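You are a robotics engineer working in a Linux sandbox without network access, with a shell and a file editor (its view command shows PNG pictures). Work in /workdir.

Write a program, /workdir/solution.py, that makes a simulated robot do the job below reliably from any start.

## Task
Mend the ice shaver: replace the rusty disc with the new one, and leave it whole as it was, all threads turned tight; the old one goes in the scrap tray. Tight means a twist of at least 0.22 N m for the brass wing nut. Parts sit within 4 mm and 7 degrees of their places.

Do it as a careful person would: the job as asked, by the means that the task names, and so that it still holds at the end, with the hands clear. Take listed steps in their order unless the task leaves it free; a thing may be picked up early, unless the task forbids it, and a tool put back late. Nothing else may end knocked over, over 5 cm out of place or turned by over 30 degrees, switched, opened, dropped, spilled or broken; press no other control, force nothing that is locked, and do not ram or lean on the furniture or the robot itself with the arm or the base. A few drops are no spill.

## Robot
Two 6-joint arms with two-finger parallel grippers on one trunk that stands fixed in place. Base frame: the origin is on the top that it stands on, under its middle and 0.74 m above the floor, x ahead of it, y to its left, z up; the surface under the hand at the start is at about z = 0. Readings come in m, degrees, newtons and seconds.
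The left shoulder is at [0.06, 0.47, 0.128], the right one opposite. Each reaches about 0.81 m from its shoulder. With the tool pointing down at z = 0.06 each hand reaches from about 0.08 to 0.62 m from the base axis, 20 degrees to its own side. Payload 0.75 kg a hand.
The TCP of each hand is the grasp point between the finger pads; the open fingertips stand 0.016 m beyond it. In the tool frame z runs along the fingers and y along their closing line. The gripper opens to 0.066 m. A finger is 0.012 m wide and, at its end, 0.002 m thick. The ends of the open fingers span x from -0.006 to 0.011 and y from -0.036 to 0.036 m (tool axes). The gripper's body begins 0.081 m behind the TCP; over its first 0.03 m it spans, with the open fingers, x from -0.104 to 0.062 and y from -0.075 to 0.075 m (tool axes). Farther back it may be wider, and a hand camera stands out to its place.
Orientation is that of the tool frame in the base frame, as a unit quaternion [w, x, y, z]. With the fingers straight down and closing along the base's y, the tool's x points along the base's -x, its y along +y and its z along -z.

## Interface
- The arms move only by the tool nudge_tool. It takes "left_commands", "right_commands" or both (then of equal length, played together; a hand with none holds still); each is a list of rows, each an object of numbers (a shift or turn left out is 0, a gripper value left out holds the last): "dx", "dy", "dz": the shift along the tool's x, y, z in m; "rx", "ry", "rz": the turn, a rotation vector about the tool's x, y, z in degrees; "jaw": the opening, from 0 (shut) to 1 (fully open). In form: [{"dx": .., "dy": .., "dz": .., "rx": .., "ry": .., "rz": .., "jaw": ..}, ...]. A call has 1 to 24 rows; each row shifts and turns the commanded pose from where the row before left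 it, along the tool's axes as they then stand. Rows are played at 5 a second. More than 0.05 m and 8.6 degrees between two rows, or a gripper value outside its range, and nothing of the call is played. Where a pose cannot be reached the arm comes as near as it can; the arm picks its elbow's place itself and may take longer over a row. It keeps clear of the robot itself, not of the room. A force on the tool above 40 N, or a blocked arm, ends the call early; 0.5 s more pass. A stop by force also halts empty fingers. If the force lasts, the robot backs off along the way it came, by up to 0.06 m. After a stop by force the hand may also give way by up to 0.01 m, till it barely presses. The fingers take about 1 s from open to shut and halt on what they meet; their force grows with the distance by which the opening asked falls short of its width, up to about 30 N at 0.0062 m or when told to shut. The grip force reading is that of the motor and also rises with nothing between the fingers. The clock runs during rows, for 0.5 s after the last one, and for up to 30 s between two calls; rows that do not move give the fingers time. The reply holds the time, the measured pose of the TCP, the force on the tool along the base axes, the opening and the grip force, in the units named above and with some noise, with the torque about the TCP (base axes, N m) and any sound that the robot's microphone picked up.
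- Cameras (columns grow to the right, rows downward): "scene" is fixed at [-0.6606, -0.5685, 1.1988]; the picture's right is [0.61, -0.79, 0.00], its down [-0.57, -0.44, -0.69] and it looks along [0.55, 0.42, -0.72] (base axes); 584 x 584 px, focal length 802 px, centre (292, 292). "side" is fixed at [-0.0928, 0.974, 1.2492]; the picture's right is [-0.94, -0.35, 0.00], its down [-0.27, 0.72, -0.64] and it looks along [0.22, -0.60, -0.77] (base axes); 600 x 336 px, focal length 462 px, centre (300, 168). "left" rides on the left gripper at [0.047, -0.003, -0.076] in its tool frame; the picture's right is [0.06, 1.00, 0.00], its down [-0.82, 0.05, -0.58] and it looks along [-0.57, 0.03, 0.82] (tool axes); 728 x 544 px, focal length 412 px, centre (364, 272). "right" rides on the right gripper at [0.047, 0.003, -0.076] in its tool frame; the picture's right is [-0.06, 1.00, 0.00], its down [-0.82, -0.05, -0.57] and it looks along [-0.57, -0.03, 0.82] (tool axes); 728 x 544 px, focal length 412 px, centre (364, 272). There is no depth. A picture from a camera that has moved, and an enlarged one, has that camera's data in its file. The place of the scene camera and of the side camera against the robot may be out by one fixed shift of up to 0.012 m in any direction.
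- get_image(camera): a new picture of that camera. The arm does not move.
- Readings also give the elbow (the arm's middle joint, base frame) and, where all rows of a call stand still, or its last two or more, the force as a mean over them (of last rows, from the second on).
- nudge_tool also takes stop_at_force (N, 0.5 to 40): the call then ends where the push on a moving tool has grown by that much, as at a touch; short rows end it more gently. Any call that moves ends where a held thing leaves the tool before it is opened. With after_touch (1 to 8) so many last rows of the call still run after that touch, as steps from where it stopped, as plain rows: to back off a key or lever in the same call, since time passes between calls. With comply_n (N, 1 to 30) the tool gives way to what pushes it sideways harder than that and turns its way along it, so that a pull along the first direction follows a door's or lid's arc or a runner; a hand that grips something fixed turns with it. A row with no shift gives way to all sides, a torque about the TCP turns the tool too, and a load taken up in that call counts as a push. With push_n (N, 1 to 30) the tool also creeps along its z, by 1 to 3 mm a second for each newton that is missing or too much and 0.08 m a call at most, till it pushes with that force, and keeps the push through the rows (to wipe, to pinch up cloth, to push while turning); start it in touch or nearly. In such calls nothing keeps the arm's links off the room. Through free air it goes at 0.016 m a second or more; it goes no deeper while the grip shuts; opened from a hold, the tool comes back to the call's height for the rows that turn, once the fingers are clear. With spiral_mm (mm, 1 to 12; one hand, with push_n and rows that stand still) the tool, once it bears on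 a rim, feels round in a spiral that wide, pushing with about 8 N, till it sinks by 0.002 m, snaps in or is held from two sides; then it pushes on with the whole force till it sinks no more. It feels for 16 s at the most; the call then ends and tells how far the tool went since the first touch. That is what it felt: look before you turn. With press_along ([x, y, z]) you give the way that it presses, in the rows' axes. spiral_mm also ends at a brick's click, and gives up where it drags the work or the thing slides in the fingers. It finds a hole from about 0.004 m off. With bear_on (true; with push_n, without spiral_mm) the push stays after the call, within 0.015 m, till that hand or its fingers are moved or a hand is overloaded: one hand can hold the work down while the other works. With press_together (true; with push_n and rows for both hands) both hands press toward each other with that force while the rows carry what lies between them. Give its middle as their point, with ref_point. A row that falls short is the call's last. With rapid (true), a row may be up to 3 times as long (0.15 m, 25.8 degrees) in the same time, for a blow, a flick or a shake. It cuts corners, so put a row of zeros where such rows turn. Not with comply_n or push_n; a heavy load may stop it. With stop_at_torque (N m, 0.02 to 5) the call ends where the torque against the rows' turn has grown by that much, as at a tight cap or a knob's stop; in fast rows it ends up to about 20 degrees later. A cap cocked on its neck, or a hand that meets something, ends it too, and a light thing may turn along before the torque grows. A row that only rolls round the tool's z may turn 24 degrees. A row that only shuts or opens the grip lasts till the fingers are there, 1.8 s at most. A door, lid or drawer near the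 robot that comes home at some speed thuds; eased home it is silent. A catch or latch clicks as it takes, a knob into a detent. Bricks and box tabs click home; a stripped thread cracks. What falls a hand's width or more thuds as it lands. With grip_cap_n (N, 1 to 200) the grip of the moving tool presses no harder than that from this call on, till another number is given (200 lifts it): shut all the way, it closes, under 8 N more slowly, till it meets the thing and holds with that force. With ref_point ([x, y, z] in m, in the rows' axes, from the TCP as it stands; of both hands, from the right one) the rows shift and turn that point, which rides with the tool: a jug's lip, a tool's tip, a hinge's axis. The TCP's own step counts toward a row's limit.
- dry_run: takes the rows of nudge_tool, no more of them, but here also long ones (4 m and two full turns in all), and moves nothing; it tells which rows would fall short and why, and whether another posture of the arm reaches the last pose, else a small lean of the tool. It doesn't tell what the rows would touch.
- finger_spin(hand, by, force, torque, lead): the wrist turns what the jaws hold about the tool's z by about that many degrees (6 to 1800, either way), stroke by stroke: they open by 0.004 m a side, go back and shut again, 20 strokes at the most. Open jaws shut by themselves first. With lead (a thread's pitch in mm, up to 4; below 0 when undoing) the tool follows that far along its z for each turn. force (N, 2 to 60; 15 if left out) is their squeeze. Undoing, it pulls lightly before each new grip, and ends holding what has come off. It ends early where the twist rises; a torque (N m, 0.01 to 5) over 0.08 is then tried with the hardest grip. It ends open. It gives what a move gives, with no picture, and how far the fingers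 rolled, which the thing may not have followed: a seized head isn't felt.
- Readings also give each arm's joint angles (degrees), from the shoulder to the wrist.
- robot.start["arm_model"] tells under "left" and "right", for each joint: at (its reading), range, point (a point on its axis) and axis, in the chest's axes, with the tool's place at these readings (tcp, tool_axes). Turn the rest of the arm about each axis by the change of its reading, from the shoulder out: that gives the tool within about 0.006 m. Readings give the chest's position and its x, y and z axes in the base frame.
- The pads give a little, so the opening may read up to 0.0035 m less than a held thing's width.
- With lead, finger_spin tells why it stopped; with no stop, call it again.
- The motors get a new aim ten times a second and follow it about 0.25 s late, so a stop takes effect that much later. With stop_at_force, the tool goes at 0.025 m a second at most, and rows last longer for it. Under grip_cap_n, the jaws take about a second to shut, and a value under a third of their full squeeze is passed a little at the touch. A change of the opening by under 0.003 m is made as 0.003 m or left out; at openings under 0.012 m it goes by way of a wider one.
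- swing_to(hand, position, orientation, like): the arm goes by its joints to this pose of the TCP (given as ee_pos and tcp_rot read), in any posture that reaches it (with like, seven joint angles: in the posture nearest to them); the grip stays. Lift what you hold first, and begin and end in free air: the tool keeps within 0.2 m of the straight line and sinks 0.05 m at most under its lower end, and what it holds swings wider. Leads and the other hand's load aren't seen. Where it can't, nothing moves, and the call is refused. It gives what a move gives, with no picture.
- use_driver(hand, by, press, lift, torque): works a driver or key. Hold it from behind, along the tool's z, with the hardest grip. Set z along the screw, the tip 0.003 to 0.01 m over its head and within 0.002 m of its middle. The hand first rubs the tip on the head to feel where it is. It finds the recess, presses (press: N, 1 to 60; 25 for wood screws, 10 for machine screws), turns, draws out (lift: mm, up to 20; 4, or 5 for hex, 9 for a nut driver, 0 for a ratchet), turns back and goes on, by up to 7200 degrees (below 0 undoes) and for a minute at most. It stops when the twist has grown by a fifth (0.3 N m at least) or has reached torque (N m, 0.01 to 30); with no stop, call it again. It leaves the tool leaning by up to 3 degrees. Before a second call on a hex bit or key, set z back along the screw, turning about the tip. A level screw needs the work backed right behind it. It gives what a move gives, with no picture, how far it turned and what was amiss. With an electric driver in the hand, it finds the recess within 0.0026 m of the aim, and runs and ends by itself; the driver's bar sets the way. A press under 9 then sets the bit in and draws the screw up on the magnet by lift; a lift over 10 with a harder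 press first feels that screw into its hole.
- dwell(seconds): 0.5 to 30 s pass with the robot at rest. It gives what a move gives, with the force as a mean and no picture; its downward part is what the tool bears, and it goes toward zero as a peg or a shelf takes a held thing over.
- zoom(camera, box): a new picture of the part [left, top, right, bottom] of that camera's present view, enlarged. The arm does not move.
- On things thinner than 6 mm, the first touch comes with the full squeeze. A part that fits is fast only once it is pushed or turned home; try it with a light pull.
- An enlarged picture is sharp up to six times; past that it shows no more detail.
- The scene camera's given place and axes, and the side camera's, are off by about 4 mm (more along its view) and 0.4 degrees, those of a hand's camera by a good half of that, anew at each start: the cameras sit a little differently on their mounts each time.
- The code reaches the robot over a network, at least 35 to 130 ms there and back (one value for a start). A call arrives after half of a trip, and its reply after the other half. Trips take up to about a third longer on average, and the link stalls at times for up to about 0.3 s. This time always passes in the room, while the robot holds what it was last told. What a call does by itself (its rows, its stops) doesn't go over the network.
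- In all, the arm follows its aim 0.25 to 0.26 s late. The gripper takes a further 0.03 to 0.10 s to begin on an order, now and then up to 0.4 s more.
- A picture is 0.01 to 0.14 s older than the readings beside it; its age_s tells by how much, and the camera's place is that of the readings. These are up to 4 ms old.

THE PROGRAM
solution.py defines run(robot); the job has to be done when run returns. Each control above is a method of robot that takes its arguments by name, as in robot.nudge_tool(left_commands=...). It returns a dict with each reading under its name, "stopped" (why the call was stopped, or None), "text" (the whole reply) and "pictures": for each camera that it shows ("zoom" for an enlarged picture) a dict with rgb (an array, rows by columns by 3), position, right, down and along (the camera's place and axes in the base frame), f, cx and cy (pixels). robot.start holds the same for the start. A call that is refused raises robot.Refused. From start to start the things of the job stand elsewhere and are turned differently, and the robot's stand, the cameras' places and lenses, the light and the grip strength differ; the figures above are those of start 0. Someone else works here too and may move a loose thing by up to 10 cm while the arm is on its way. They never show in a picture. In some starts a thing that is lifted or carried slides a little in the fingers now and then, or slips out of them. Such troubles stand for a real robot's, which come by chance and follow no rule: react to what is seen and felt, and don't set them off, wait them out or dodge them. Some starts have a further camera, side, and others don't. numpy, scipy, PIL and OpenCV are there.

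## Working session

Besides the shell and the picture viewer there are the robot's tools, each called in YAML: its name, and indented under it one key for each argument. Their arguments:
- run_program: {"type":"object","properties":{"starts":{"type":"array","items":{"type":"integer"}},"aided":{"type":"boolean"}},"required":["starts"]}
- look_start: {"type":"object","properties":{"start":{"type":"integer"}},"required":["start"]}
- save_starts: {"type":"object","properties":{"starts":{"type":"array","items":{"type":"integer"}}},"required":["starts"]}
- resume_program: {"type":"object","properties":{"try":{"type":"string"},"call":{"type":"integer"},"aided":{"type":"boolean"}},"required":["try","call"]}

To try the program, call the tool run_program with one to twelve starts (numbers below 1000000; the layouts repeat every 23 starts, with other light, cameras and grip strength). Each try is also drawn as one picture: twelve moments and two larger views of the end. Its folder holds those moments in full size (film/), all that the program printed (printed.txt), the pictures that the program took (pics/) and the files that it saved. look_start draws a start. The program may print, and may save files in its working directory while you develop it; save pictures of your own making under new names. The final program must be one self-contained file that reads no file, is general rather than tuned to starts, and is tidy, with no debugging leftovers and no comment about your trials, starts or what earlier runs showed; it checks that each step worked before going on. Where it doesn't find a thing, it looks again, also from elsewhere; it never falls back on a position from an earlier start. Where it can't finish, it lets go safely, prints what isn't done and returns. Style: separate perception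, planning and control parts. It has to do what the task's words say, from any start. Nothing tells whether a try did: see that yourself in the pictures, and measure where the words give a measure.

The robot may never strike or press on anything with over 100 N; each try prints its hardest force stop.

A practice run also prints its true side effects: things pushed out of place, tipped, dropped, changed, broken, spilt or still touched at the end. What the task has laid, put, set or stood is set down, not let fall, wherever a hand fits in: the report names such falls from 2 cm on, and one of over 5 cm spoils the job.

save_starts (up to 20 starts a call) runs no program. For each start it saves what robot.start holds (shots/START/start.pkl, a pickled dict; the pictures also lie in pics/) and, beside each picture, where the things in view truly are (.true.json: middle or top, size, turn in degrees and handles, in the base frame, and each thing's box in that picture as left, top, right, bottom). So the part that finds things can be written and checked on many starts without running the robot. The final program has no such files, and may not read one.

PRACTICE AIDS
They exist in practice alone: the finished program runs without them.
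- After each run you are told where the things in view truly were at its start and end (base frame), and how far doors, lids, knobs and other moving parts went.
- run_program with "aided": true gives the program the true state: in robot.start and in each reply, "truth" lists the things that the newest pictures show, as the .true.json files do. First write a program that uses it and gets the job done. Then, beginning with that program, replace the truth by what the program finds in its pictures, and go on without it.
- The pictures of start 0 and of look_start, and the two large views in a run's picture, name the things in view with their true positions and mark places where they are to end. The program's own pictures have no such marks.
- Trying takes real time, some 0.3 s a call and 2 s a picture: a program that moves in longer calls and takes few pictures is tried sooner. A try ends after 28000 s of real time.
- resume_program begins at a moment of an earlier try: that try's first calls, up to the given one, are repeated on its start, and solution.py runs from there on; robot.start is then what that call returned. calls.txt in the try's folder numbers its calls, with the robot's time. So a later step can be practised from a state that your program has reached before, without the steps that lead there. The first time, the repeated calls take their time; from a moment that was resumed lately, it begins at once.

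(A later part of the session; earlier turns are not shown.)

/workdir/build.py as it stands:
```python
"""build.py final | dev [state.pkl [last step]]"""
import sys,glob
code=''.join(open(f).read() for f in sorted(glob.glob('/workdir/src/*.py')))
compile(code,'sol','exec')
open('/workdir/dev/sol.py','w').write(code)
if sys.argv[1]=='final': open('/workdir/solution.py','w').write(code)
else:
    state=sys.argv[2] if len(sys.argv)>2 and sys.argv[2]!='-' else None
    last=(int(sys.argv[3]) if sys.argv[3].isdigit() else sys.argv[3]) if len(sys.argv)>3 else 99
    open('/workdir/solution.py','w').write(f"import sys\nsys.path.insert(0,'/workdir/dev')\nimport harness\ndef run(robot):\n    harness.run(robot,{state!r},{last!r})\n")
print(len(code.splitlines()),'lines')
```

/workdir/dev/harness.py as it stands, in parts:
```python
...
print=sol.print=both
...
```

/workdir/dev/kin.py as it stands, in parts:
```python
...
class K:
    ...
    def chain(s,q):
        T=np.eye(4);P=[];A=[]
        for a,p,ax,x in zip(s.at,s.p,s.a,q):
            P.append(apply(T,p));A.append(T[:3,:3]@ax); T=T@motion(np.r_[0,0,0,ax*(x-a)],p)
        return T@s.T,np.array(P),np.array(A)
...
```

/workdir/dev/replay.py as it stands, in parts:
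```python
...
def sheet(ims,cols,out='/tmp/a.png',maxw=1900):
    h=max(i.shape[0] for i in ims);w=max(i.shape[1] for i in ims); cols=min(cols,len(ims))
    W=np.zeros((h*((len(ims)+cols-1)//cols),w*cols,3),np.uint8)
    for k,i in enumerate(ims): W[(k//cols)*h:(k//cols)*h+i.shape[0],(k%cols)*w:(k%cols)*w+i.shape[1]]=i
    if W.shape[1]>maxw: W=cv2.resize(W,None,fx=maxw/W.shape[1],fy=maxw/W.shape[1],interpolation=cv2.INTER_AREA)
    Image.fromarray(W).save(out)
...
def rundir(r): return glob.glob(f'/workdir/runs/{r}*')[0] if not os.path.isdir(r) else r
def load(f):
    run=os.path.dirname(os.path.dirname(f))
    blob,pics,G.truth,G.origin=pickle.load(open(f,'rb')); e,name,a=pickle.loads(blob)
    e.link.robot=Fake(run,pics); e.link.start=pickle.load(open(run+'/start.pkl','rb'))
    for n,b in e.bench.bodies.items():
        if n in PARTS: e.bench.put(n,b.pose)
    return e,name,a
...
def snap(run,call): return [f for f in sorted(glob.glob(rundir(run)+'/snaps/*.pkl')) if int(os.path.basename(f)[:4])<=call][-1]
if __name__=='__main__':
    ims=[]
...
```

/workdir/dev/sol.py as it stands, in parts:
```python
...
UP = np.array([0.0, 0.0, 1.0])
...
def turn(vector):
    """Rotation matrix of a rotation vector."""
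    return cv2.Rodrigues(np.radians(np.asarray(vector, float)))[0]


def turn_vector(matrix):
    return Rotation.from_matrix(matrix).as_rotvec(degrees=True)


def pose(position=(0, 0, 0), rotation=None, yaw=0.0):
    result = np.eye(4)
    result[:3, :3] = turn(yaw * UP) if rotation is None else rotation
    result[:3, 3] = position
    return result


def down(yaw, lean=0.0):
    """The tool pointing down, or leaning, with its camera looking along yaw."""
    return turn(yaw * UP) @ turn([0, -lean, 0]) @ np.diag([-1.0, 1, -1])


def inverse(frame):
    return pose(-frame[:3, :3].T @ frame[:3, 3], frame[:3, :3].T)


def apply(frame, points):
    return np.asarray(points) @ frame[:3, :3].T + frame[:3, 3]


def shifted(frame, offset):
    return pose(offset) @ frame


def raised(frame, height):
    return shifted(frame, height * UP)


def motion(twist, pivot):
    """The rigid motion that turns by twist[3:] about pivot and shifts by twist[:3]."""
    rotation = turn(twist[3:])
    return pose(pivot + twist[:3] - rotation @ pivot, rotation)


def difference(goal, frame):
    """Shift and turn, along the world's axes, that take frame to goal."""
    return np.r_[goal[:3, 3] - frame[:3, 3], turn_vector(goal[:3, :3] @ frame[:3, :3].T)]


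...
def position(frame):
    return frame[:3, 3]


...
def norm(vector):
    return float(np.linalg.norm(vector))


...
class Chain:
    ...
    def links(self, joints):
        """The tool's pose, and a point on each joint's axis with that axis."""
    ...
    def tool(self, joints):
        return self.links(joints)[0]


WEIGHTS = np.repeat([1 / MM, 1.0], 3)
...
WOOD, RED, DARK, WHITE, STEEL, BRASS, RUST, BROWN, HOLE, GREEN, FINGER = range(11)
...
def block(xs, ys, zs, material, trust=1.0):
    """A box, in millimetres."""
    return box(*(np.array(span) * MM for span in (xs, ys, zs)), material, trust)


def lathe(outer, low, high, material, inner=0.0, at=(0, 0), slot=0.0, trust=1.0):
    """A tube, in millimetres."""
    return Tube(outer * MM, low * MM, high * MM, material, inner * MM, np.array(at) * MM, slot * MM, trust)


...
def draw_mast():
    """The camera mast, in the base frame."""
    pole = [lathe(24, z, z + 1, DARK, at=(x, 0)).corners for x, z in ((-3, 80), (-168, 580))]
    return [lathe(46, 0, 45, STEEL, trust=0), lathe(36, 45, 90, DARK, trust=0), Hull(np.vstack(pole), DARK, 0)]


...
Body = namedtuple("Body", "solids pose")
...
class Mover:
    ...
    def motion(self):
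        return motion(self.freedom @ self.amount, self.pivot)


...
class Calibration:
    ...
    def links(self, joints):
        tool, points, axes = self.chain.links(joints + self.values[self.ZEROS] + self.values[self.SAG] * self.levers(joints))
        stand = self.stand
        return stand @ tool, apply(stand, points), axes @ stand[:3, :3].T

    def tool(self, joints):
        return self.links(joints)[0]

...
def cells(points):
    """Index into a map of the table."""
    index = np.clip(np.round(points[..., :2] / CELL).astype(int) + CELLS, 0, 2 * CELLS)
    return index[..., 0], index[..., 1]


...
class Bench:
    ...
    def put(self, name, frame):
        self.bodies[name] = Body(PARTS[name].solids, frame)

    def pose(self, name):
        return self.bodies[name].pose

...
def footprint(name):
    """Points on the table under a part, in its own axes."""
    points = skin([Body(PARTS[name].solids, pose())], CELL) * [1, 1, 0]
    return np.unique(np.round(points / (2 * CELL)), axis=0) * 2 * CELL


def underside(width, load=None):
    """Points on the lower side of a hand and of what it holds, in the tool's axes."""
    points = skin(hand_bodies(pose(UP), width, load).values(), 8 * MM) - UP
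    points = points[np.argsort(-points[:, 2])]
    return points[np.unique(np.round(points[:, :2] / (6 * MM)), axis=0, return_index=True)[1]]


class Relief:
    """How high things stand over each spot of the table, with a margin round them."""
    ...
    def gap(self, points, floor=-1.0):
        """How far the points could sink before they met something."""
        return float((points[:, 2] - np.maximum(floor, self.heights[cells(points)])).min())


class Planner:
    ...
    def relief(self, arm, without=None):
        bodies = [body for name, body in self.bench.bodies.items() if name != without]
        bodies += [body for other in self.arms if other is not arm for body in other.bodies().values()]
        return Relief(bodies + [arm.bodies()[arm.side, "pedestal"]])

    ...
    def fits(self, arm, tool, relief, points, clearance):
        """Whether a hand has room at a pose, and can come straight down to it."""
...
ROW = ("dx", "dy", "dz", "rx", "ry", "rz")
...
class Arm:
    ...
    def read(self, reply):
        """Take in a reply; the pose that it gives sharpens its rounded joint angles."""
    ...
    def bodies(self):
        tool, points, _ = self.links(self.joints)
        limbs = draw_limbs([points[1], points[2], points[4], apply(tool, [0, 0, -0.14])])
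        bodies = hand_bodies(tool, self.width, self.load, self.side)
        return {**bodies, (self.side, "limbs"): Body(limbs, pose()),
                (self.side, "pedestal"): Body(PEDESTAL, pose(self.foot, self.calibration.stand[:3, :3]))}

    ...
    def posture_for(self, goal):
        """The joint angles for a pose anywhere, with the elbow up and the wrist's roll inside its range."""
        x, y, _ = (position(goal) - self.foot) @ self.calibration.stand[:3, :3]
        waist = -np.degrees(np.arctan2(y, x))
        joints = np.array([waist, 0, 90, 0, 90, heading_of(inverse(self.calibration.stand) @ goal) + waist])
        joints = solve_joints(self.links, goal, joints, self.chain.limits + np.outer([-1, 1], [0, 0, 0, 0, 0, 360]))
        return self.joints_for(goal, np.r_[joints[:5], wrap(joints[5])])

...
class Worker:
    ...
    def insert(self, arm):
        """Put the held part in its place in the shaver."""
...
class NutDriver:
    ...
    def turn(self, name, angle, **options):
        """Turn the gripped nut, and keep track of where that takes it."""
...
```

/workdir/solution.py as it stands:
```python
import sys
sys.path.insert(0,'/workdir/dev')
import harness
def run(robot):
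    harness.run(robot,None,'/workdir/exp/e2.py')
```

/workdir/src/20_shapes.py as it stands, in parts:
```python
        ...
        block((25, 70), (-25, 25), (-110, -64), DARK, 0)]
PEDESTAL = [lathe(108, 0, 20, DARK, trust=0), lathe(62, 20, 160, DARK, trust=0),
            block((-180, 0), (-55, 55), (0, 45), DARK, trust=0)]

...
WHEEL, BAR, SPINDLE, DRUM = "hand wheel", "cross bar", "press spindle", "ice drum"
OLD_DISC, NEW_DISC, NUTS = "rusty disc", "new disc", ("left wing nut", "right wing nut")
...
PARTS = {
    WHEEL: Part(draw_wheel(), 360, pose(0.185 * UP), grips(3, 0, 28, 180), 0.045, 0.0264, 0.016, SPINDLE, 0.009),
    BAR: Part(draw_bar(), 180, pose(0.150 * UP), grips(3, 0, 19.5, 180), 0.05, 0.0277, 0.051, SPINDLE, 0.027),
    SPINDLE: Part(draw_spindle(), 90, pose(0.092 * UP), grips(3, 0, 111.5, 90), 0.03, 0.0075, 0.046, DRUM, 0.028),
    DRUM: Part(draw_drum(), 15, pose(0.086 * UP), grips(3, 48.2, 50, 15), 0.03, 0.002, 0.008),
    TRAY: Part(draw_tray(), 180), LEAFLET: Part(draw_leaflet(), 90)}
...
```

run_program:
  starts: [6]
  aided: true

```text
start 6: the program ran to its end; ended at 0 s after 3 calls; force stops 0; side effects: none; picture: runs/024_start6/film.png
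truly, at the start (base frame, m): new disc middle [0.118, 0.289, 0.009], turned 125.0 degrees; ice drum middle [0.08, 0.1, 0.112], turned -90.0 degrees; press spindle middle [0.08, 0.1, 0.146], turned -90.0 degrees; cross bar middle [0.08, 0.1, 0.163], turned -90.0 degrees; hand wheel middle [0.08, 0.099, 0.206], turned -90.0 degrees; brass wing nut middle [0.08, 0.178, 0.174], turned -90.0 degrees; brass wing nut middle [0.08, 0.022, 0.173], turned -90.0 degrees; shave tray top [0.16, -0.27, 0.004], turned -90.0 degrees; shaver leaflet middle [0.34, 0.341, 0.133], turned -89.0 degrees; scrap tray middle [0.16, -0.27, 0.011], turned -90.0 degrees
truly, at the end (base frame, m): new disc middle [0.118, 0.289, 0.009], turned 125.0 degrees; ice drum middle [0.08, 0.1, 0.112], turned -90.0 degrees; press spindle middle [0.08, 0.1, 0.146], turned -90.0 degrees; cross bar middle [0.08, 0.1, 0.163], turned -90.0 degrees; hand wheel middle [0.08, 0.099, 0.206], turned -90.0 degrees; brass wing nut middle [0.08, 0.178, 0.174], turned -90.0 degrees; brass wing nut middle [0.08, 0.022, 0.173], turned -90.0 degrees; shave tray top [0.16, -0.27, 0.004], turned -90.0 degrees; shaver leaflet middle [0.34, 0.341, 0.133], turned -89.0 degrees; scrap tray middle [0.16, -0.27, 0.011], turned -90.0 degrees
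 'foot_top_z': [0.183, 0.228]}, {'name': 'brass wing nut', 'centre': [0.08, 0.178, 0.174], 'size': [0.04, 0.017, 0.023], 'yaw': -90.0, 'tilt': 0, 'foot_top_z': [0.162, 0.185]}, {'name': 'brass wing nut', 'centre': [0.08, 0.022, 0.173], 'size': [0.04, 0.017, 0.023], 'yaw': -90.0, 'tilt': 0, 'foot_top_z': [0.162, 0.185]}, {'name': 'shave tray', 'top': [0.16, -0.27, 0.004], 'size': [0.154, 0.144], 'yaw': -90.0}, {'name': 'shaver leaflet', 'centre': [0.34, 0.341, 0.133], 'size': [0.42, 0.193, 0.265], 'yaw': -89.0, 'tilt': 0, 'foot_top_z': [0.0, 0.265]}, {'name': 'scrap tray', 'centre': [0.16, -0.27, 0.011], 'size': [0.16, 0.15, 0.022], 'yaw': -90.0, 'tilt': 0, 'foot_top_z': [0.0, 0.022]}]} 0.28130507469177246
3: [127.0 -33.0 161.9  -0.1  51.1 -83.0] {'stopped': None, 'text': "left hand would fall short: row 7 (row 7: the arm would meet the robot's body; short by 0.091 m and 0.0 degrees; no clear posture reaches the last pose from here)", 'left hand would fall short': "row 7 (row 7: the arm would meet the robot's body; short by 0.091 m and 0.0 degrees; no clear posture reaches the last pose from here)", 'truth': [{'name': 'new disc', 'centre': [0.118, 0.289, 0.009], 'size': [0.1, 0.12, 0.018], 'yaw': 125.0, 'tilt': 0, 'foot_top_z': [0.0, 0.018]}, {'name': 'ice drum', 'centre': [0.08, 0.1, 0.112], 'size': [0.1, 0.098, 0.052], 'yaw': -90.0, 'tilt': 0, 'foot_top_z': [0.086, 0.138]}, {'name': 'press spindle', 'centre': [0.08, 0.1, 0.146], 'size': [0.089, 0.089, 0.109], 'yaw': -90.0, 'tilt': 0, 'foot_top_z': [0.092, 0.201]}, {'name': 'cross bar', 'centre': [0.08, 0.1, 0.163], 'size': [0.184, 0.028, 0.026], 'yaw': -90.0, 'tilt': 0, 'foot_top_z': [0.15, 0.176]}, {'name': 'hand wheel', 'centre': [0.08, 0.099, 0.206], 'size': [0.1, 0.1, 0.042], 'yaw': -90.0, 'tilt': 1, 'foot_top_z': [0.183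, 0.228]}, {'name': 'brass wing nut', 'centre': [0.08, 0.178, 0.174], 'size': [0.04, 0.017, 0.023], 'yaw': -90.0, 'tilt': 0, 'foot_top_z': [0.162, 0.185]}, {'name': 'brass wing nut', 'centre': [0.08, 0.022, 0.173], 'size': [0.04, 0.017, 0.023], 'yaw': -90.0, 'tilt': 0, 'foot_top_z': [0.162, 0.185]}, {'name': 'shave tray', 'top': [0.16, -0.27, 0.004], 'size': [0.154, 0.144], 'yaw': -90.0}, {'name': 'shaver leaflet', 'centre': [0.34, 0.341, 0.133], 'size': [0.42, 0.193, 0.265], 'yaw': -89.0, 'tilt': 0, 'foot_top_z': [0.0, 0.265]}, {'name': 'scrap tray', 'centre': [0.16, -0.27, 0.011], 'size': [0.16, 0.15, 0.022], 'yaw': -90.0, 'tilt': 0, 'foot_top_z': [0.0, 0.022]}]} 0.43352317810058594
```

```bash
cd /workdir && cat > exp/e2.py <<'E'
import re,time
arm=job.left; robot=job.link.robot
def dry(path):
    poses=[arm.chain.tool(j) for j in [arm.aim,*path]]
    steps=[inverse(a)@b for a,b in zip(poses,poses[1:])]
    rows=[dict(zip(ROW,[*position(s).tolist(),*turn_vector(s[:3,:3]).tolist()])) for s in steps]
    return robot.dry_run(left_commands=rows)
def test(goal):
    up=arm.posture_for(raised(goal,0.2)); j=arm.posture_for(goal)
    if norm(WEIGHTS*difference(goal,arm.links(j)[0]))>1.5: return 'ik',j
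    r=dry(list(np.linspace(arm.aim,up,7)[1:])+[j])
    return r.get('left hand would fall short',''),j
out=[]
for b in(-160,-125,-90,0):
  for r_ in(0.10,0.13,0.16,0.19,0.22):
    for h in range(-180,180,30):
      g=pose(arm.foot+turn(b*UP)@[r_,0,0.015],down(b+h))
      out.append(('foot',b,r_,h,g,*test(g)))
for b in(20,60,100,140):
  for r_ in(0.09,0.12,0.15,0.18):
    for h in range(-180,180,30):
      g=pose(turn(b*UP)@[r_,0,0.015],down(b+h))
      out.append(('mast',b,r_,h,g,*test(g)))
pickle.dump(out,open('/workdir/dev/keepout.pkl','wb'))
E
python3 build.py dev - /workdir/exp/e2.py
```

```text
2085 lines
```

run_program:
  starts: [6]
  aided: true

```text
start 6: the program ran to its end; ended at 33 s after 403 calls; force stops 0; side effects: none; picture: runs/025_start6/film.png
truly, at the start (base frame, m): new disc middle [0.118, 0.289, 0.009], turned 125.0 degrees; ice drum middle [0.08, 0.1, 0.112], turned -90.0 degrees; press spindle middle [0.08, 0.1, 0.146], turned -90.0 degrees; cross bar middle [0.08, 0.1, 0.163], turned -90.0 degrees; hand wheel middle [0.08, 0.099, 0.206], turned -90.0 degrees; brass wing nut middle [0.08, 0.178, 0.174], turned -90.0 degrees; brass wing nut middle [0.08, 0.022, 0.173], turned -90.0 degrees; shave tray top [0.16, -0.27, 0.004], turned -90.0 degrees; shaver leaflet middle [0.34, 0.341, 0.133], turned -89.0 degrees; scrap tray middle [0.16, -0.27, 0.011], turned -90.0 degrees
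truly, at the end (base frame, m): new disc middle [0.118, 0.289, 0.009], turned 125.0 degrees; ice drum middle [0.08, 0.1, 0.112], turned -90.0 degrees; press spindle middle [0.08, 0.1, 0.146], turned -90.0 degrees; cross bar middle [0.08, 0.1, 0.163], turned -90.0 degrees; hand wheel middle [0.08, 0.099, 0.206], turned -90.0 degrees; brass wing nut middle [0.08, 0.178, 0.174], turned -90.0 degrees; brass wing nut middle [0.08, 0.022, 0.173], turned -90.0 degrees; shave tray top [0.16, -0.27, 0.004], turned -90.0 degrees; shaver leaflet middle [0.34, 0.341, 0.133], turned -89.0 degrees; scrap tray middle [0.16, -0.27, 0.011], turned -90.0 degrees
```

```bash
cd /workdir && python3 - <<'E'
import pickle,re,itertools
out=pickle.load(open('dev/keepout.pkl','rb'))
why=set()
for k,g in itertools.groupby(out,key=lambda o:o[:3]):
    s=''
    for o in g:
        t=o[5]
        if t=='ik': s+='   ik'
        elif not t: s+='    .'
        else:
            m=re.findall(r'row (\d+): ([^;]*); short by ([\d.]+)',t)
            if not m: s+='    ?'; why.add(t); continue
            why.add(m[-1][1]); s+='%4d%s'%(float(m[-1][2])*1000,' ' if m[0][0]=='7' else '*')
    print('%s %5d %.2f'%k,s)
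print(why)
E
```

```text
foot  -160 0.10    ik 101  100  105  106   99   99  100  102  106  102   99 
foot  -160 0.13    ik  99   99  102  102   99   99   98   99   99   99   99 
foot  -160 0.16    ik  99   97  102  102   98   97   97   99   99   99   98 
foot  -160 0.19    ik  99   85   99   99   97   97   97   97   98   98   98 
foot  -160 0.22    ik    .  51   99   99   98   87   10   54   98   98   98 
foot  -125 0.10    ik  90   94  104  101   98   98   90   94  103   99   99 
foot  -125 0.13    ik  89   93   93   91   91   42   90   90   90   92   82 
foot  -125 0.16    ik  16   64   67   61   34    4   26   65   65   61   12 
foot  -125 0.19    ik    .    .    .    .    .    .    .    .    .    .    .
foot  -125 0.22    ik    .    .    .    .    .    .    .    .    .    .    .
foot   -90 0.10    ik  93   93   96   97   90   90   90   93  101   96   90 
foot   -90 0.13    ik  58   93   91   90   90   30   59   92   92   92   83 
foot   -90 0.16    ik    .  44   54   52   25     .    .  37   54   54   23 
foot   -90 0.19    ik    .    .    .    .    .    .    .    .    .    .    .
foot   -90 0.22    ik    .    .    .    .    .    .    .    .    .    .    .
foot     0 0.10    ik  86   88   93   94   89   89   89   89   94   92   86 
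foot     0 0.13    ik  80   86   87   87   87   28   89   87   87   84   73 
foot     0 0.16    ik  22   47   41   35     .    .  25   41   41   43     .
foot     0 0.19    ik    .    .    .    .    .    .    .    .    .    .    .
foot     0 0.22    ik    .    .    .    .    .    .    .    .    .    .    .
mast    20 0.09  104     .  33   32   32     .    .    .  33   39   39     .
mast    20 0.12    8     .    .    .    .    .    .    .    .    .    .    .
mast    20 0.15     .    .    .    .    .    .    .    .    .    .    .    .
mast    20 0.18     .    .    .    .    .    .    .    .    .   ik    .    .
mast    60 0.09  114     .  39   38   38     .    .   ik  39   42   41  156 
mast    60 0.12   42     .    .    .    .    .    .   ik    .    .    .    .
mast    60 0.15     .    .    .    .    .    .    .   ik    .    .    .    .
mast    60 0.18     .    .    .    .    .    .    .   ik    .    .    .    .
mast   100 0.09  102     . 149  106   40     .    .    . 147  110   31*  14*
mast   100 0.12   93     .    .    .    .   ik    .    .    .    .    .   4*
mast   100 0.15     .    .    .    .    .   ik    .    .    .    .    .    .
mast   100 0.18     .    .    .    .    .   ik    .    .    .    .    .    .
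mast   140 0.09   72*  63*  39*  52*   ik  71*  65* 101* 101*  72*  36*  73*
mast   140 0.12   76*  70*  56*  17*  35*  78*  77*  64* 117*  93*  59*  27*
mast   140 0.15   78*  74*  49*    .    .    .  71*  67*  11* 111*  79*  43*
mast   140 0.18     .    .    .    .    .    .    .    .  20*   6*  99*  59*
{"the arm would meet the robot's body"}
```

```bash
cd /workdir && cat > dev/topview.py <<'E'
"""topview.py RUN:STATE ... -> /tmp/a.png"""
import sys; sys.path.insert(0,'/workdir/dev')
from replay import *
def loadjob(run,i):
    job,first,n,origin,start=pickle.load(open(rundir(run)+f'/state_{i}.pkl','rb')); job.link.start=start
    for n,b in job.bench.bodies.items():
        if n in PARTS: job.bench.put(n,b.pose)
    return job
def top(job,title='',marks=()):
    rel=Relief(list(job.bench.bodies.values())+[a.bodies()[a.side,'pedestal'] for a in job.link.arms])
    im=np.zeros((*rel.heights.shape,3),np.uint8); im[job.bench.bare]=(120,100,60)
    m=rel.heights>=0; im[m]=np.clip(np.c_[80+rel.heights[m]*900,80+0*rel.heights[m],255-rel.heights[m]*900],0,255)
    for p,c in marks: im[cells(p)]=c
    im=cv2.resize(im,None,fx=2,fy=2,interpolation=cv2.INTER_NEAREST)
    for a in job.link.arms:
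        i,j=cells(a.foot)
        for r in(0.19,0.29,0.46,0.565): cv2.circle(im,(int(j*2),int(i*2)),int(r/CELL*2),(0,255,0),1)
    im=np.ascontiguousarray(im[::-1,::-1][130:700,20:620])
    cv2.putText(im,title,(5,15),0,0.5,(255,255,255))
    return im
if __name__=='__main__':
    sheet([top(loadjob(*a.split(':')),a) for a in sys.argv[1:]],3)
E
python3 dev/topview.py 023_start2:10 023_start5:10 023_start7:10 023_start8:10 023_start9:10 023_start11:10; grep -n "cross bar" runs/023_start4/log.txt | tail -12 | cut -c1-200
```

```text
182:  [ 340   500] measure l cross bar  (0.7 -0.6 207.2 y-0.0 t0.7) true(1 -1 206 y0 t1) err(-0.3 0.2 0.2 y-0) grip (-0.0 -3.5 18.6 h-89.9 t0.3) dT [-0.2  0.0  0.6  0.0  0.0  0.0] dW [-0.0  0.0 -0.0] 
183:  [ 341   500] check_load l cross bar True (0.7 -0.6 207.2 y-0.0 t0.7) true(1 -1 206 y0 t1) err(-0.3 0.3 0.3 y-0) grip (-0.1 -3.5 18.6 h-89.9 t0.3) | bar 0.87/335 0.3s
186:  [ 346   514] check_load l cross bar True (26.1 189.9 49.9 y-90.0 t0.1) true(26 190 49 y-90 t0) err(0.1 -0.2 0.9 y-0) grip (-0.1 -3.6 18.5 h-89.9 t0.3) | bar 0.92/338 0.2s
189:  [ 355   523] locate l cross bar True (25.6 190.3 0.4 y-89.8 t0.1) true(25 191 0 y-90 t0) err(0.5 -0.7 0.5 y0) | bar 0.88/263 0.2s
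316:== 14 fit the cross bar (call 671, 728 s real)
318:  [ 676   917] locate l cross bar True (25.9 190.2 1.2 y-89.8 t0.2) true(25 191 0 y-90 t0) err(0.8 -0.7 1.2 y0) | bar 0.81/208 0.1s
320:  [ 679   920] locate l cross bar True (-37.6 231.9 0.3 y-89.6 t0.3) true(-38 233 0 y-90 t0) err(0.4 -1.0 0.4 y0) | 0.05 0.95 0.96 0.26 0.20 0.33 0.30 0.29 0.28 0.30 0.30 0.28 0.23 0.31 /233 0.8s
321:    no room to grip the cross bar
323:    no room to grip the cross bar
324:    no room to grip the cross bar
325:    no room to grip the cross bar
326:    no room to grip the cross bar
```

View /tmp/a.png

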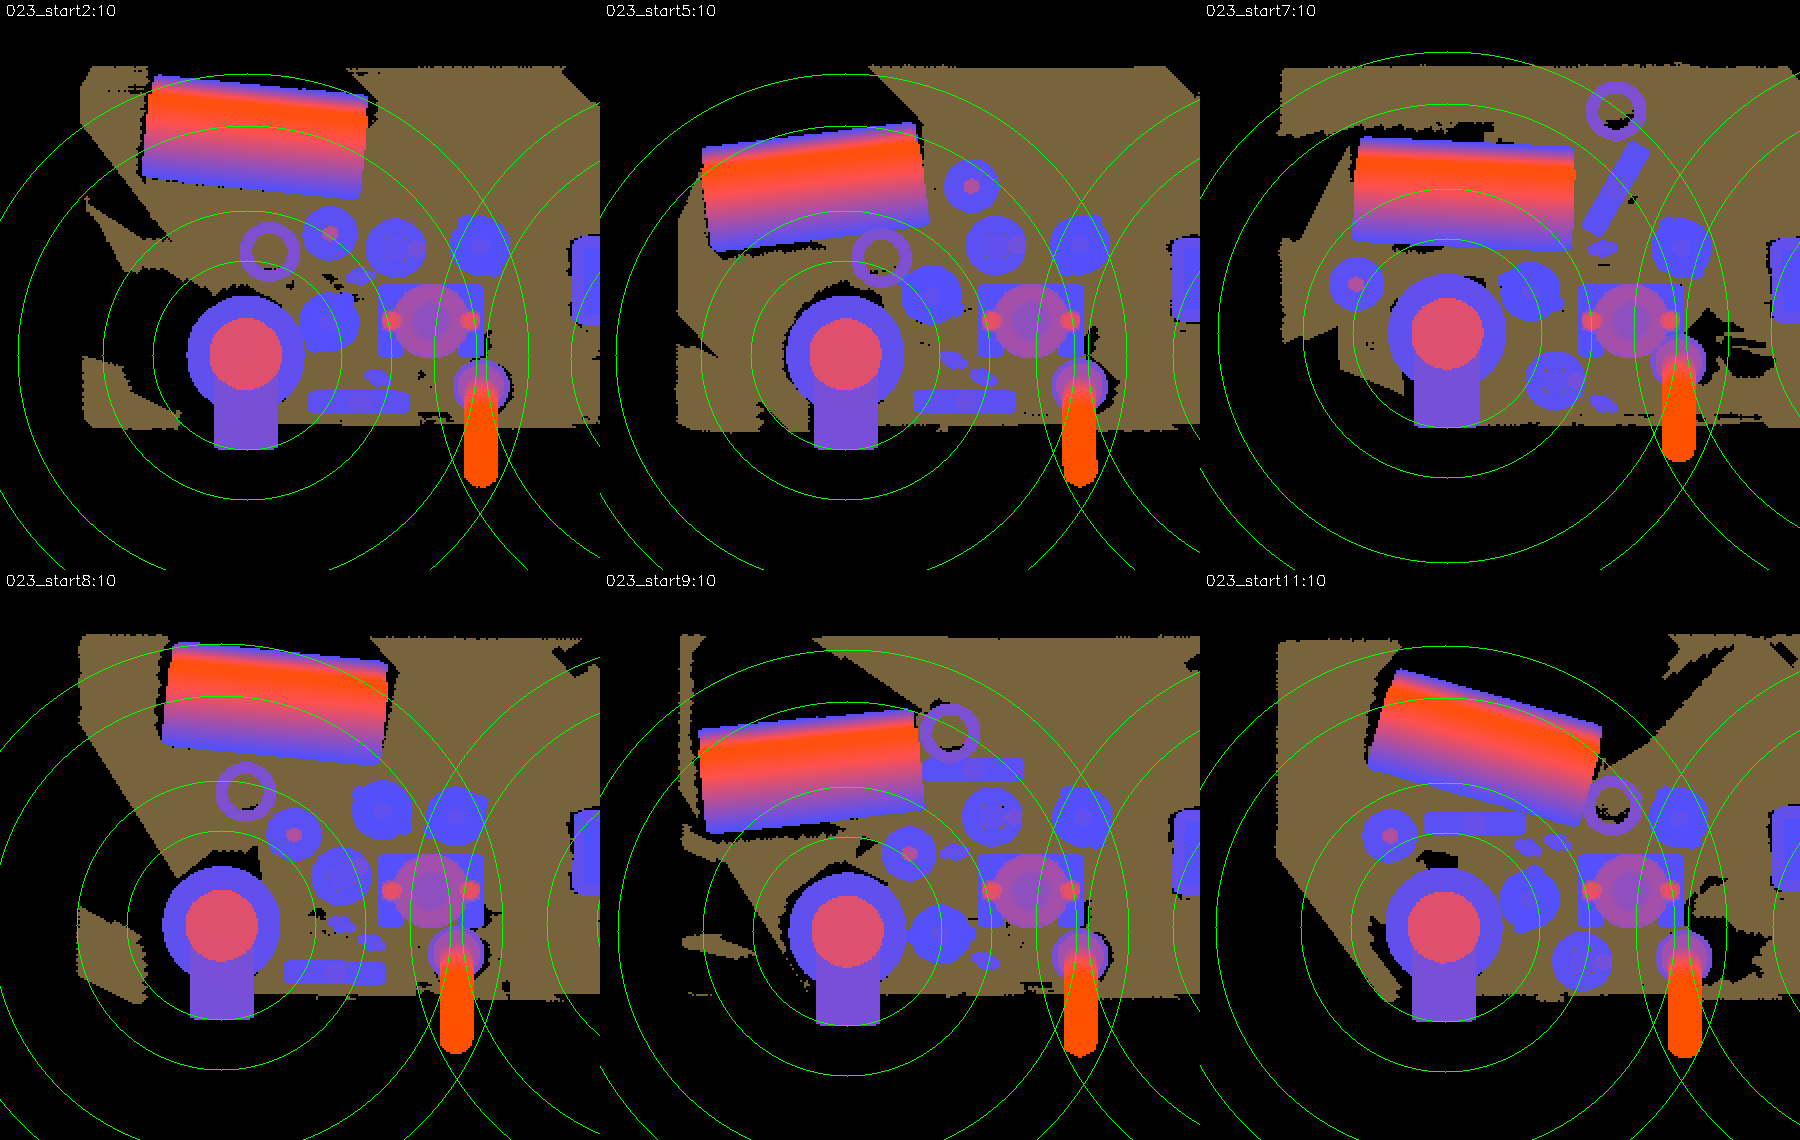

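```bash
cd /workdir && cat > /tmp/k.py <<'E'
import sys; sys.path.insert(0,'/workdir/dev')
from harness import *
import re,itertools
out=pickle.load(open('/workdir/dev/keepout.pkl','rb'))
pts=underside(0.066)
def obs(o):
    t=o[5]
    if t=='ik': return None
    if not t: return 0
    m=re.findall(r'row (\d+): ([^;]*); short by ([\d.]+)',t)
    return float(m[-1][2]) if m[0][0]=='7' else None
def table(kind,bodies):
    rel=Relief(bodies)
    for k,g in itertools.groupby([o for o in out if o[0]==kind],key=lambda o:o[:3]):
        s=''
        for o in g:
            v=obs(o); p=max(0,-rel.gap(apply(o[4],pts)))
            s+='       -' if v is None else ' %3d/%3d'%(v*1000,p*1000) if v or p else '       .'
        print('%s %5d %.2f'%k,s)
foot=pose((0.06,0.47,0))
table('foot',[Body([lathe(106,0,90,DARK),lathe(62,90,160,DARK),block((-230,0),(-80,80),(0,97),DARK)],foot)])
table('mast',[Body(draw_mast(),pose())])
E
python3 /tmp/k.py
```

```text
0: foot  -160 0.10        - 101/123 100/150 105/161 106/161  99/126  99/ 98 100/123 102/161 106/161 102/150  99/118
0: foot  -160 0.13        -  99/ 98  99/102 102/102 102/ 98  99/ 98  99/ 98  98/ 98  99/ 98  99/ 99  99/102  99/ 98
0: foot  -160 0.16        -  99/ 98  97/ 98 102/ 98 102/ 98  98/ 98  97/ 98  97/ 98  99/ 98  99/ 98  99/ 98  98/ 98
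0: foot  -160 0.19        -  99/ 98  85/ 98  99/ 98  99/ 98  97/ 98  97/ 98  97/ 98  97/ 98  98/ 98  98/ 98  98/ 98
0: foot  -160 0.22        -   0/ 98  51/ 98  99/ 98  99/ 98  98/ 98  87/ 98  10/ 98  54/ 98  98/ 98  98/ 98  98/ 98
0: foot  -125 0.10        -  90/123  94/160 104/161 101/161  98/110  98/ 98  90/123  94/161 103/161  99/160  99/118
0: foot  -125 0.13        -  89/ 91  93/102  93/114  91/110  91/ 98  42/ 98  90/ 91  90/ 99  90/ 99  92/109  82/ 98
0: foot  -125 0.16        -  16/ 63  64/ 66  67/ 73  61/ 87  34/ 87   4/ 60  26/ 30  65/ 67  65/ 74  61/ 87  12/ 73
0: foot  -125 0.19        -   0/  1   0/  1   0/  3   0/  3   0/  7   0/ 18   0/ 18   0/ 18   0/  3   0/  3   0/ 39
0: foot  -125 0.22        -   0/  1   0/  1       .       .       .       .       .       .       .       .       .
0: foot   -90 0.10        -  93/123  93/160  96/161  97/161  90/123  90/ 98  90/137  93/161 101/161  96/160  90/123
0: foot   -90 0.13        -  58/ 91  93/109  91/ 99  90/110  90/ 91  30/ 80  59/ 91  92/110  92/ 99  92/109  83/ 91
0: foot   -90 0.16        -   0/ 63  44/ 66  54/ 67  52/ 67  25/ 28   0/ 18   0/ 28  37/ 67  54/ 67  54/ 66  23/ 63
0: foot   -90 0.19        -   0/  1       .       .       .       .       .       .       .       .       .       .
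0: foot   -90 0.22        -       .       .       .       .       .       .       .       .       .       .       .
0: foot     0 0.10        -  86/123  88/160  93/161  94/161  89/123  89/ 91  89/126  89/161  94/161  92/160  86/123
0: foot     0 0.13        -  80/ 87  86/102  87/102  87/ 97  87/ 91  28/ 80  89/ 91  87/ 97  87/102  84/102  73/ 87
0: foot     0 0.16        -  22/ 63  47/ 53  41/ 62  35/ 53   0/ 28   0/ 11  25/ 28  41/ 53  41/ 62  43/ 53   0/ 63
0: foot     0 0.19        -       .       .       .       .       .       .       .       .       .       .       .
0: foot     0 0.22        -       .       .       .       .       .       .       .       .       .       .       .
0: mast    20 0.09  104/127   0/ 56  33/ 53  32/ 66  32/ 67   0/ 29   0/ 32   0/ 23  33/ 67  39/ 62  39/ 53   0/119
0: mast    20 0.12    8/ 36       .       .       .       .       .       .       .       .       .       .   0/  4
0: mast    20 0.15        .       .       .       .       .       .       .       .       .       .       .       .
0: mast    20 0.18        .       .       .       .       .       .       .       .       .       -       .       .
0: mast    60 0.09  114/172   0/ 39  39/ 70  38/ 83  38/ 67   0/ 77   0/ 78       -  39/ 70  42/ 83  41/ 53 156/180
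0: mast    60 0.12   42/ 77       .       .       .       .       .       .       -       .       .       .   0/ 64
0: mast    60 0.15        .       .       .       .       .       .       .       -       .       .       .       .
0: mast    60 0.18        .       .       .       .       .       .       .       -       .       .       .       .
0: mast   100 0.09  102/173   0/228 149/228 106/159  40/215   0/227   0/159   0/228 147/228 110/167       -       -
0: mast   100 0.12   93/168       .       .       .       .       -       .       .       .       .   0/259       -
0: mast   100 0.15        .       .       .       .       .       -       .       .       .       .       .       .
0: mast   100 0.18        .       .       .       .       .       -       .       .       .       .       .       .
0: mast   140 0.09        -       -       -       -       -       -       -       -       -       -       -       -
0: mast   140 0.12        -       -       -       -       -       -       -       -       -       -       -       -
0: mast   140 0.15        -       -       -   0/481   0/492   0/412       -       -       -       -       -       -
0: mast   140 0.18    0/286       .       .       .       .       .       .       .       -       -       -       -
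```

```bash
cd /workdir && python3 - <<'E'
import re
p='src/20_shapes.py'; s=open(p).read()
s=s.replace('''PEDESTAL = [lathe(108, 0, 20, DARK, trust=0), lathe(62, 20, 160, DARK, trust=0),
            block((-180, 0), (-55, 55), (0, 45), DARK, trust=0)]''','''PEDESTAL = [lathe(106, 0, 90, DARK, trust=0), lathe(62, 90, 160, DARK, trust=0),
            block((-230, 0), (-80, 80), (0, 97), DARK, trust=0)]  # as wide as the robot keeps clear of it''')
open(p,'w').write(s)
E
python3 build.py dev
cat > dev/mc.py <<'E'
import sys; sys.path.insert(0,'/workdir/dev')
from topview import *
import collections
def cases(runs,per,seed=0):
    rng=np.random.default_rng(seed)
    for run in runs:
        for st,name in((11,NEW_DISC),(12,DRUM),(13,SPINDLE),(14,BAR),(15,NUTS[0]),(16,NUTS[1]),(17,WHEEL)):
            job=loadjob(run,st); P=job.bench.pose(name); arm=job.left
            rel=job.planner.relief(arm,without=name); under=footprint(name); n=0
            for _ in range(400):
                a=rng.uniform(0,360); Q=shifted(P,turn(a*UP)[:,0]*rng.uniform(0.05,0.1))
                pts=apply(Q,under)
                if (rel.heights[cells(pts)]>=0).any() or apply(inverse(arm.calibration.stand),pts)[:,0].min()<-0.08: continue
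                job.bench.put(name,Q); n+=1
                yield run,job,name,rel
                if n>=per: break
RUNS=['023_start%d'%k for k in(2,5,7,8,9,10,11)]
def leaned(g,l): return g@motion(np.r_[0,0,0,0,l,0],np.array([0.003,0,0.012]))
if __name__=='__main__':
    res=collections.defaultdict(collections.Counter)
    for run,job,name,rel in cases(RUNS,12):
        arm=job.left; part=PARTS[name]; P=job.bench.pose(name)
        def ok(gs,op): 
            pts=underside(op); return any(job.planner.fits(arm,P@g,rel,pts,0) for g in gs)
        small=part.width+0.012 if name not in NUTS else 0.032
        extra={BAR:[pose((0,y,0))@g for y in(-.03,.03) for g in part.grips],WHEEL:[pose(yaw=90)@g for g in part.grips],DRUM:[g@pose(yaw=180) for g in part.grips]}.get(name,[])
        far={BAR:[pose((0,y,0))@g for y in(-.06,.06) for g in part.grips]}.get(name,[])
        if ok(part.grips,part.opening): k='proper'
        elif ok(part.grips,small): k='small'
        elif ok(extra,small): k='extra'
        elif ok([leaned(g,l) for l in(15,-15,30,-30) for g in part.grips+extra],small): k='lean'
        elif ok([leaned(g,l) for l in(0,15,-15,30,-30) for g in far],small): k='far'
        else:
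            k='none'; print(run,name,fmt(inverse(arm.calibration.stand)@P),'r %.3f'%norm(position(P)-arm.foot))
        res[name][k]+=1
    for n,c in res.items(): print(n,dict(c))
    print(arm.chain.limits)
E
time python3 dev/mc.py
```

```text
2085 lines
0: 023_start2 left wing nut (156.7 241.2 -0.2 y7.7 t0.5) r 0.248
0: 023_start2 right wing nut (21.9 146.0 -2.0 y-20.8 t0.4) r 0.326
0: 023_start5 left wing nut (101.2 249.8 -0.4 y-22.1 t0.5) r 0.224
0: 023_start5 left wing nut (-17.3 180.1 -0.2 y-22.1 t0.5) r 0.300
0: 023_start5 right wing nut (40.8 121.3 -1.0 y-22.1 t0.5) r 0.349
0: 023_start5 right wing nut (-25.6 105.9 -0.7 y-22.1 t0.5) r 0.374
0: 023_start5 right wing nut (17.6 125.6 -0.9 y-22.1 t0.5) r 0.347
0: 023_start5 right wing nut (23.6 142.6 -0.8 y-22.1 t0.5) r 0.329
0: 023_start5 right wing nut (-21.1 117.6 -0.7 y-22.1 t0.5) r 0.362
0: 023_start5 right wing nut (-7.1 119.8 -0.8 y-22.1 t0.5) r 0.357
0: 023_start7 ice drum (580.6 161.9 -4.7 y179.9 t0.4) r 0.605
0: 023_start7 ice drum (566.6 180.9 -4.5 y179.9 t0.4) r 0.583
0: 023_start7 ice drum (580.4 186.4 -4.6 y179.9 t0.4) r 0.593
0: 023_start7 cross bar (445.0 142.6 -1.5 y60.0 t0.8) r 0.505
0: 023_start7 left wing nut (-9.3 160.2 0.6 y-21.6 t0.6) r 0.317
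0: 023_start7 left wing nut (-40.1 99.5 0.7 y-21.6 t0.6) r 0.384
0: 023_start7 left wing nut (-6.8 119.3 0.5 y-21.6 t0.6) r 0.357
0: 023_start7 left wing nut (-35.5 100.1 0.7 y-21.6 t0.6) r 0.382
0: 023_start7 left wing nut (-5.7 152.6 0.6 y-21.6 t0.6) r 0.324
0: 023_start7 left wing nut (-39.6 131.5 0.8 y-21.6 t0.6) r 0.353
0: 023_start7 left wing nut (-41.4 102.8 0.7 y-21.6 t0.6) r 0.381
0: 023_start7 left wing nut (-26.9 150.7 0.8 y-21.6 t0.6) r 0.331
0: 023_start7 left wing nut (-32.1 167.7 0.8 y-21.6 t0.6) r 0.316
0: 023_start7 left wing nut (-15.8 178.6 0.7 y-21.6 t0.6) r 0.301
0: 023_start7 left wing nut (-18.2 134.8 0.6 y-21.6 t0.6) r 0.344
0: 023_start7 left wing nut (-22.8 109.5 0.6 y-21.6 t0.6) r 0.370
0: 023_start7 right wing nut (170.8 87.7 -0.4 y7.1 t0.7) r 0.398
0: 023_start7 right wing nut (208.8 230.3 -0.2 y7.1 t0.7) r 0.282
0: 023_start7 right wing nut (179.8 124.5 -0.3 y7.1 t0.7) r 0.366
0: 023_start7 right wing nut (197.5 102.2 -0.5 y7.1 t0.7) r 0.393
0: 023_start7 right wing nut (170.6 136.9 -0.2 y7.1 t0.7) r 0.351
0: 023_start7 right wing nut (175.5 117.5 -0.3 y7.1 t0.7) r 0.371
0: 023_start8 left wing nut (-6.5 178.2 0.7 y-22.4 t0.4) r 0.299
0: 023_start9 left wing nut (164.5 244.3 1.1 y6.6 t0.4) r 0.249
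0: 023_start9 left wing nut (129.0 295.5 1.3 y6.6 t0.4) r 0.188
0: 023_start9 left wing nut (145.7 306.0 1.4 y6.6 t0.4) r 0.185
0: 023_start9 right wing nut (48.8 142.4 -1.0 y-21.8 t0.4) r 0.328
0: 023_start9 right wing nut (-18.7 112.4 -1.4 y-21.8 t0.4) r 0.366
0: 023_start10 left wing nut (-34.6 192.7 0.9 y-21.8 t0.5) r 0.293
0: 023_start10 left wing nut (22.8 167.5 0.4 y-21.8 t0.5) r 0.305
0: 023_start10 left wing nut (114.3 227.1 -0.2 y-21.8 t0.5) r 0.249
0: 023_start10 right wing nut (28.3 81.7 0.1 y-22.1 t0.6) r 0.389
0: 023_start11 left wing nut (173.0 373.1 -3.0 y-22.2 t0.7) r 0.149
0: 023_start11 left wing nut (187.3 374.9 -3.1 y-22.2 t0.7) r 0.159
0: 023_start11 right wing nut (260.6 154.2 -4.0 y-22.4 t0.8) r 0.374
0: 023_start11 right wing nut (237.8 169.7 -3.7 y-22.4 t0.8) r 0.349
0: new disc {'proper': 84}
0: ice drum {'proper': 74, 'none': 3, 'lean': 7}
0: press spindle {'proper': 72, 'lean': 1}
0: cross bar {'proper': 68, 'extra': 7, 'none': 1, 'small': 4, 'far': 3, 'lean': 1}
0: left wing nut {'none': 24, 'proper': 31, 'lean': 24, 'small': 5}
0: right wing nut {'proper': 47, 'none': 18, 'lean': 19}
0: hand wheel {'lean': 3, 'proper': 75, 'extra': 6}
0: [[-171.0 -100.0    6.0 -171.0 -101.0 -171.0]
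 [ 171.0   66.0  174.0  171.0  122.0  171.0]]
real	0m36.432s
user	0m35.683s
sys	0m0.225s
```

```bash
cd /workdir && python3 - <<'E'
import re,glob,collections,numpy as np
D=collections.defaultdict(list)
for f in glob.glob('runs/023_*/log.txt'):
    for l in open(f):
        m=re.search(r'\] +(check_load|locate) [lr] (.*?) (True|False) .*err\(([-\d.]+) ([-\d.]+) ([-\d.]+) y([-\d]+)\).*\| (.*)',l) or re.search(r'(check_load|locate) [lr] (.*?) (True|False) .*err\(([-\d.]+) ([-\d.]+) ([-\d.]+) y([-\d]+)\).*\| (.*)',l)
        if m:
            sh=[float(x) for x in re.findall(r'\b([01]\.\d\d)\b',m[8])]
            D[m[1],m[2].split()[-1]].append((sh[-1] if len(sh)<6 else max(sh),len(sh),np.linalg.norm([float(m[i]) for i in(4,5,6)]),abs(float(m[7])),f[5:17],l[3:7]))
for k,v in sorted(D.items()):
    s=np.array([x[0] for x in v]); print(k,len(v),'share pct',np.percentile(s,[0,5,25,50]).round(2))
    for x in sorted(v)[:4]:
        if x[0]<0.72: print('      %.2f n%d err %.1f yaw %d %s %s'%x)
E
```

```text
('check_load', 'bar') 30 share pct [0.86 0.86 0.88 0.9 ]
('check_load', 'disc') 40 share pct [0.72 0.79 0.83 0.86]
('check_load', 'drum') 26 share pct [0.51 0.7  0.78 0.89]
      0.51 n1 err 8.0 yaw 6 023_start7/l  672
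      0.68 n1 err 5.2 yaw 0 023_start4/l  401
('check_load', 'nut') 53 share pct [0.51 0.53 0.78 0.87]
      0.51 n1 err 4.4 yaw 1 023_start9/l  336
      0.51 n5 err 3.1 yaw 1 023_start9/l  333
      0.52 n5 err 9.4 yaw 17 023_start9/l  322
      0.54 n5 err 7.9 yaw 8 023_start9/l  316
('check_load', 'spindle') 24 share pct [0.87 0.89 0.92 0.94]
('check_load', 'wheel') 27 share pct [0.8  0.81 0.82 0.85]
('locate', 'bar') 26 share pct [0.67 0.68 0.72 0.81]
      0.67 n1 err 1.0 yaw 0 023_start2/l  639
      0.67 n1 err 1.3 yaw 0 023_start9/l  705
      0.70 n1 err 0.7 yaw 0 023_start2/l  642
      0.70 n1 err 1.3 yaw 0 023_start9/l  376
('locate', 'disc') 50 share pct [0.87 0.89 0.92 0.95]
('locate', 'drum') 35 share pct [0.03 0.63 0.93 0.95]
      0.03 n1 err 69.7 yaw 0 023_start8/l  562
      0.07 n1 err 69.7 yaw 0 023_start8/l  571
('locate', 'nut') 46 share pct [0.88 0.88 0.92 0.95]
('locate', 'spindle') 24 share pct [0.94 0.95 0.96 0.97]
('locate', 'tray') 16 share pct [0.71 0.72 0.76 0.78]
      0.71 n14 err 2.1 yaw 0 023_start5/l  421
('locate', 'wheel') 24 share pct [0.77 0.8  0.84 0.87]
```

```bash
cd /workdir && ./lg 023_start9 305 340 210 | cut -c1-215; python3 dev/replay.py 023_start9 316 322 333 336 | cut -c1-200
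```

```text
  [ 306   444] yields False (-0.1 78.4 188.3 h44.7 t0.2) F[  0.1   0.7 -19.8]
  [ 308   449] roll -183 (-0.3 78.5 188.6 h-138.2 t0.1) tw -0.01 lag 0.72 w 52.7 F[-1.4  2.9 -3.1]
  [ 309   450] jaws 14.8 (0.2 78.7 188.7 h-138.3 t0.1) F[-0.7  2.1 -0.1]
  [ 310   453] roll 183 (-0.4 78.1 189.0 h44.8 t0.1) tw -0.03 lag -0.24 w 14.6 F[-0.3 -1.4  0.2]
  [ 312   454] yields True (-0.8 78.5 192.7 h44.9 t0.2) F[ 1.1 -1.0 -5.9]
  [ 315   456] measure l left wing nut  (2.1 75.7 186.4 y101.6 t3.2) true(0 78 186 y114 t0) err(1.4 -2.4 0.6 y-12) grip (3.0 1.2 19.8 h-56.7 t3.1) dT [-0.3  0.1  0.0  0.0 -0.2 -0.2] dW [ 0.1  0.0 -0.1] | 0.90 0
  [ 316   456] check_load l left wing nut True (2.3 73.9 192.0 y121.6 t1.1) true(0 78 186 y114 t0) err(2.3 -4.3 6.2 y8) grip (5.4 0.2 14.0 h-76.7 t0.8) | 0.48 0.43 0.43 0.53 0.54 /90 0.4s
  [ 316   456] parking (86.5 150.0 -1.7 y-13.3 t0.0) 0.1s
  [ 321   474] travel l (91.9 149.0 62.3 h-90.0 t0.8) 5 calls miss [-1.9  0.1  0.2  0.4 -0.1  0.0] 0.3s
  [ 322   474] check_load l left wing nut True (88.5 151.2 49.0 y-37.6 t5.3) true(94 149 42 y-21 t1) err(-5.2 3.2 7.1 y-17) grip (6.0 0.3 13.0 h-52.4 t5.3) | 0.50 0.44 0.48 0.40 0.52 /85 0.4s
  [ 324   477] settle 1 [-0.1 -0.7 -1.1 -0.3  0.1  0.1]
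  [ 326   478] feel_to False (92.4 150.2 19.4 h-65.3 t5.3) F[-0.2  1.6 16.2] lagz [-1.5 -3.5] Fz [ 12.6  16.2] xy [ 0.0 -1.3]
    the left wing nut did not touch down where it should
  [ 332   483] feel_to True (89.7 149.4 58.5 h-65.2 t5.7) F[ 0.7 -0.6 -7.1] lagz [-0.7 -0.4  0.1  0.8  1.0] Fz [-7.2 -7.2 -6.3 -6.7 -7.1] xy [ 1.3  1.6]
  [ 333   483] check_load l left wing nut True (86.3 149.0 40.6 y1.8 t2.6) true(89 150 39 y3 t0) err(-3.0 -0.5 0.8 y-1) grip (3.9 -0.5 17.8 h-67.1 t8.3) | 0.47 0.51 0.52 0.54 0.51 /98 0.4s
  [ 333   483] parking (74.5 150.0 -1.7 y7.1 t0.0) 0.1s
  [ 335   487] travel l (78.4 150.0 66.1 h-60.0 t8.3) 2 calls miss [ 1.7  2.4 -0.1  0.2 -0.2  0.1] 0.1s
  [ 336   487] check_load l left wing nut True (72.5 147.0 49.1 y7.4 t1.2) true(76 149 46 y8 t3) err(-3.3 -1.9 2.3 y-1) grip (4.0 -0.1 17.2 h-67.5 t8.7) | lnut 0.51/98 0.2s
  [ 338   489] settle 1 [-0.7  1.7 -1.2  0.1  0.1 -0.1]
316:   [ 316     0] check_load l left wing nut FAIL (2.1 75.7 186.4 y101.6 t3.2) true(0 78 186 y114 t0) err(1.4 -2.4 0.6 y-12) grip (3.0 1.2 19.8 h-56.7 t3.1) |  0.0sTraceback (most recent call last):
  File "/workdir/dev/replay.py", line 48, in <module>
    e,name,a=replay(f)
             ~~~~~~^^^
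  File "/workdir/dev/replay.py", line 36, in replay
    try: getattr(e,name)(*a)
         ~~~~~~~~~~~~~~~^^^^
  File "/workdir/dev/harness.py", line 57, in g
    try: r=f(s,*a); return r
           ~^^^^^^
  File "/workdir/dev/sol.py", line 1075, in check_load
    picture, name = arm.picture(), arm.load.name
                    ~~~~~~~~~~~^^
  File "/workdir/dev/sol.py", line 1405, in picture
    return Picture(self.link.picture(self.side), whole.camera)
                   ~~~~~~~~~~~~~~~~~^^^^^^^^^^^
  File "/workdir/dev/sol.py", line 1322, in picture
    return self.robot.get_image(camera=camera)["pictures"][camera]
           ~~~~~~~~~~~~~~~~~~~~^^^^^^^^^^^^^^^
  File "/workdir/dev/replay.py", line 24, in get_image
    return {'pictures':{c:{**d,'rgb':np.array(Image.open(glob.glob(f'{s.run}/pics/{n:03d}_{c}.png')[0]).convert('RGB'))}}}
                                                         ~~~~~~~~~~~~~~~~~~~~~~~~~~~~~~~~~~~~~~~~~~^^^
IndexError: list index out of range
```

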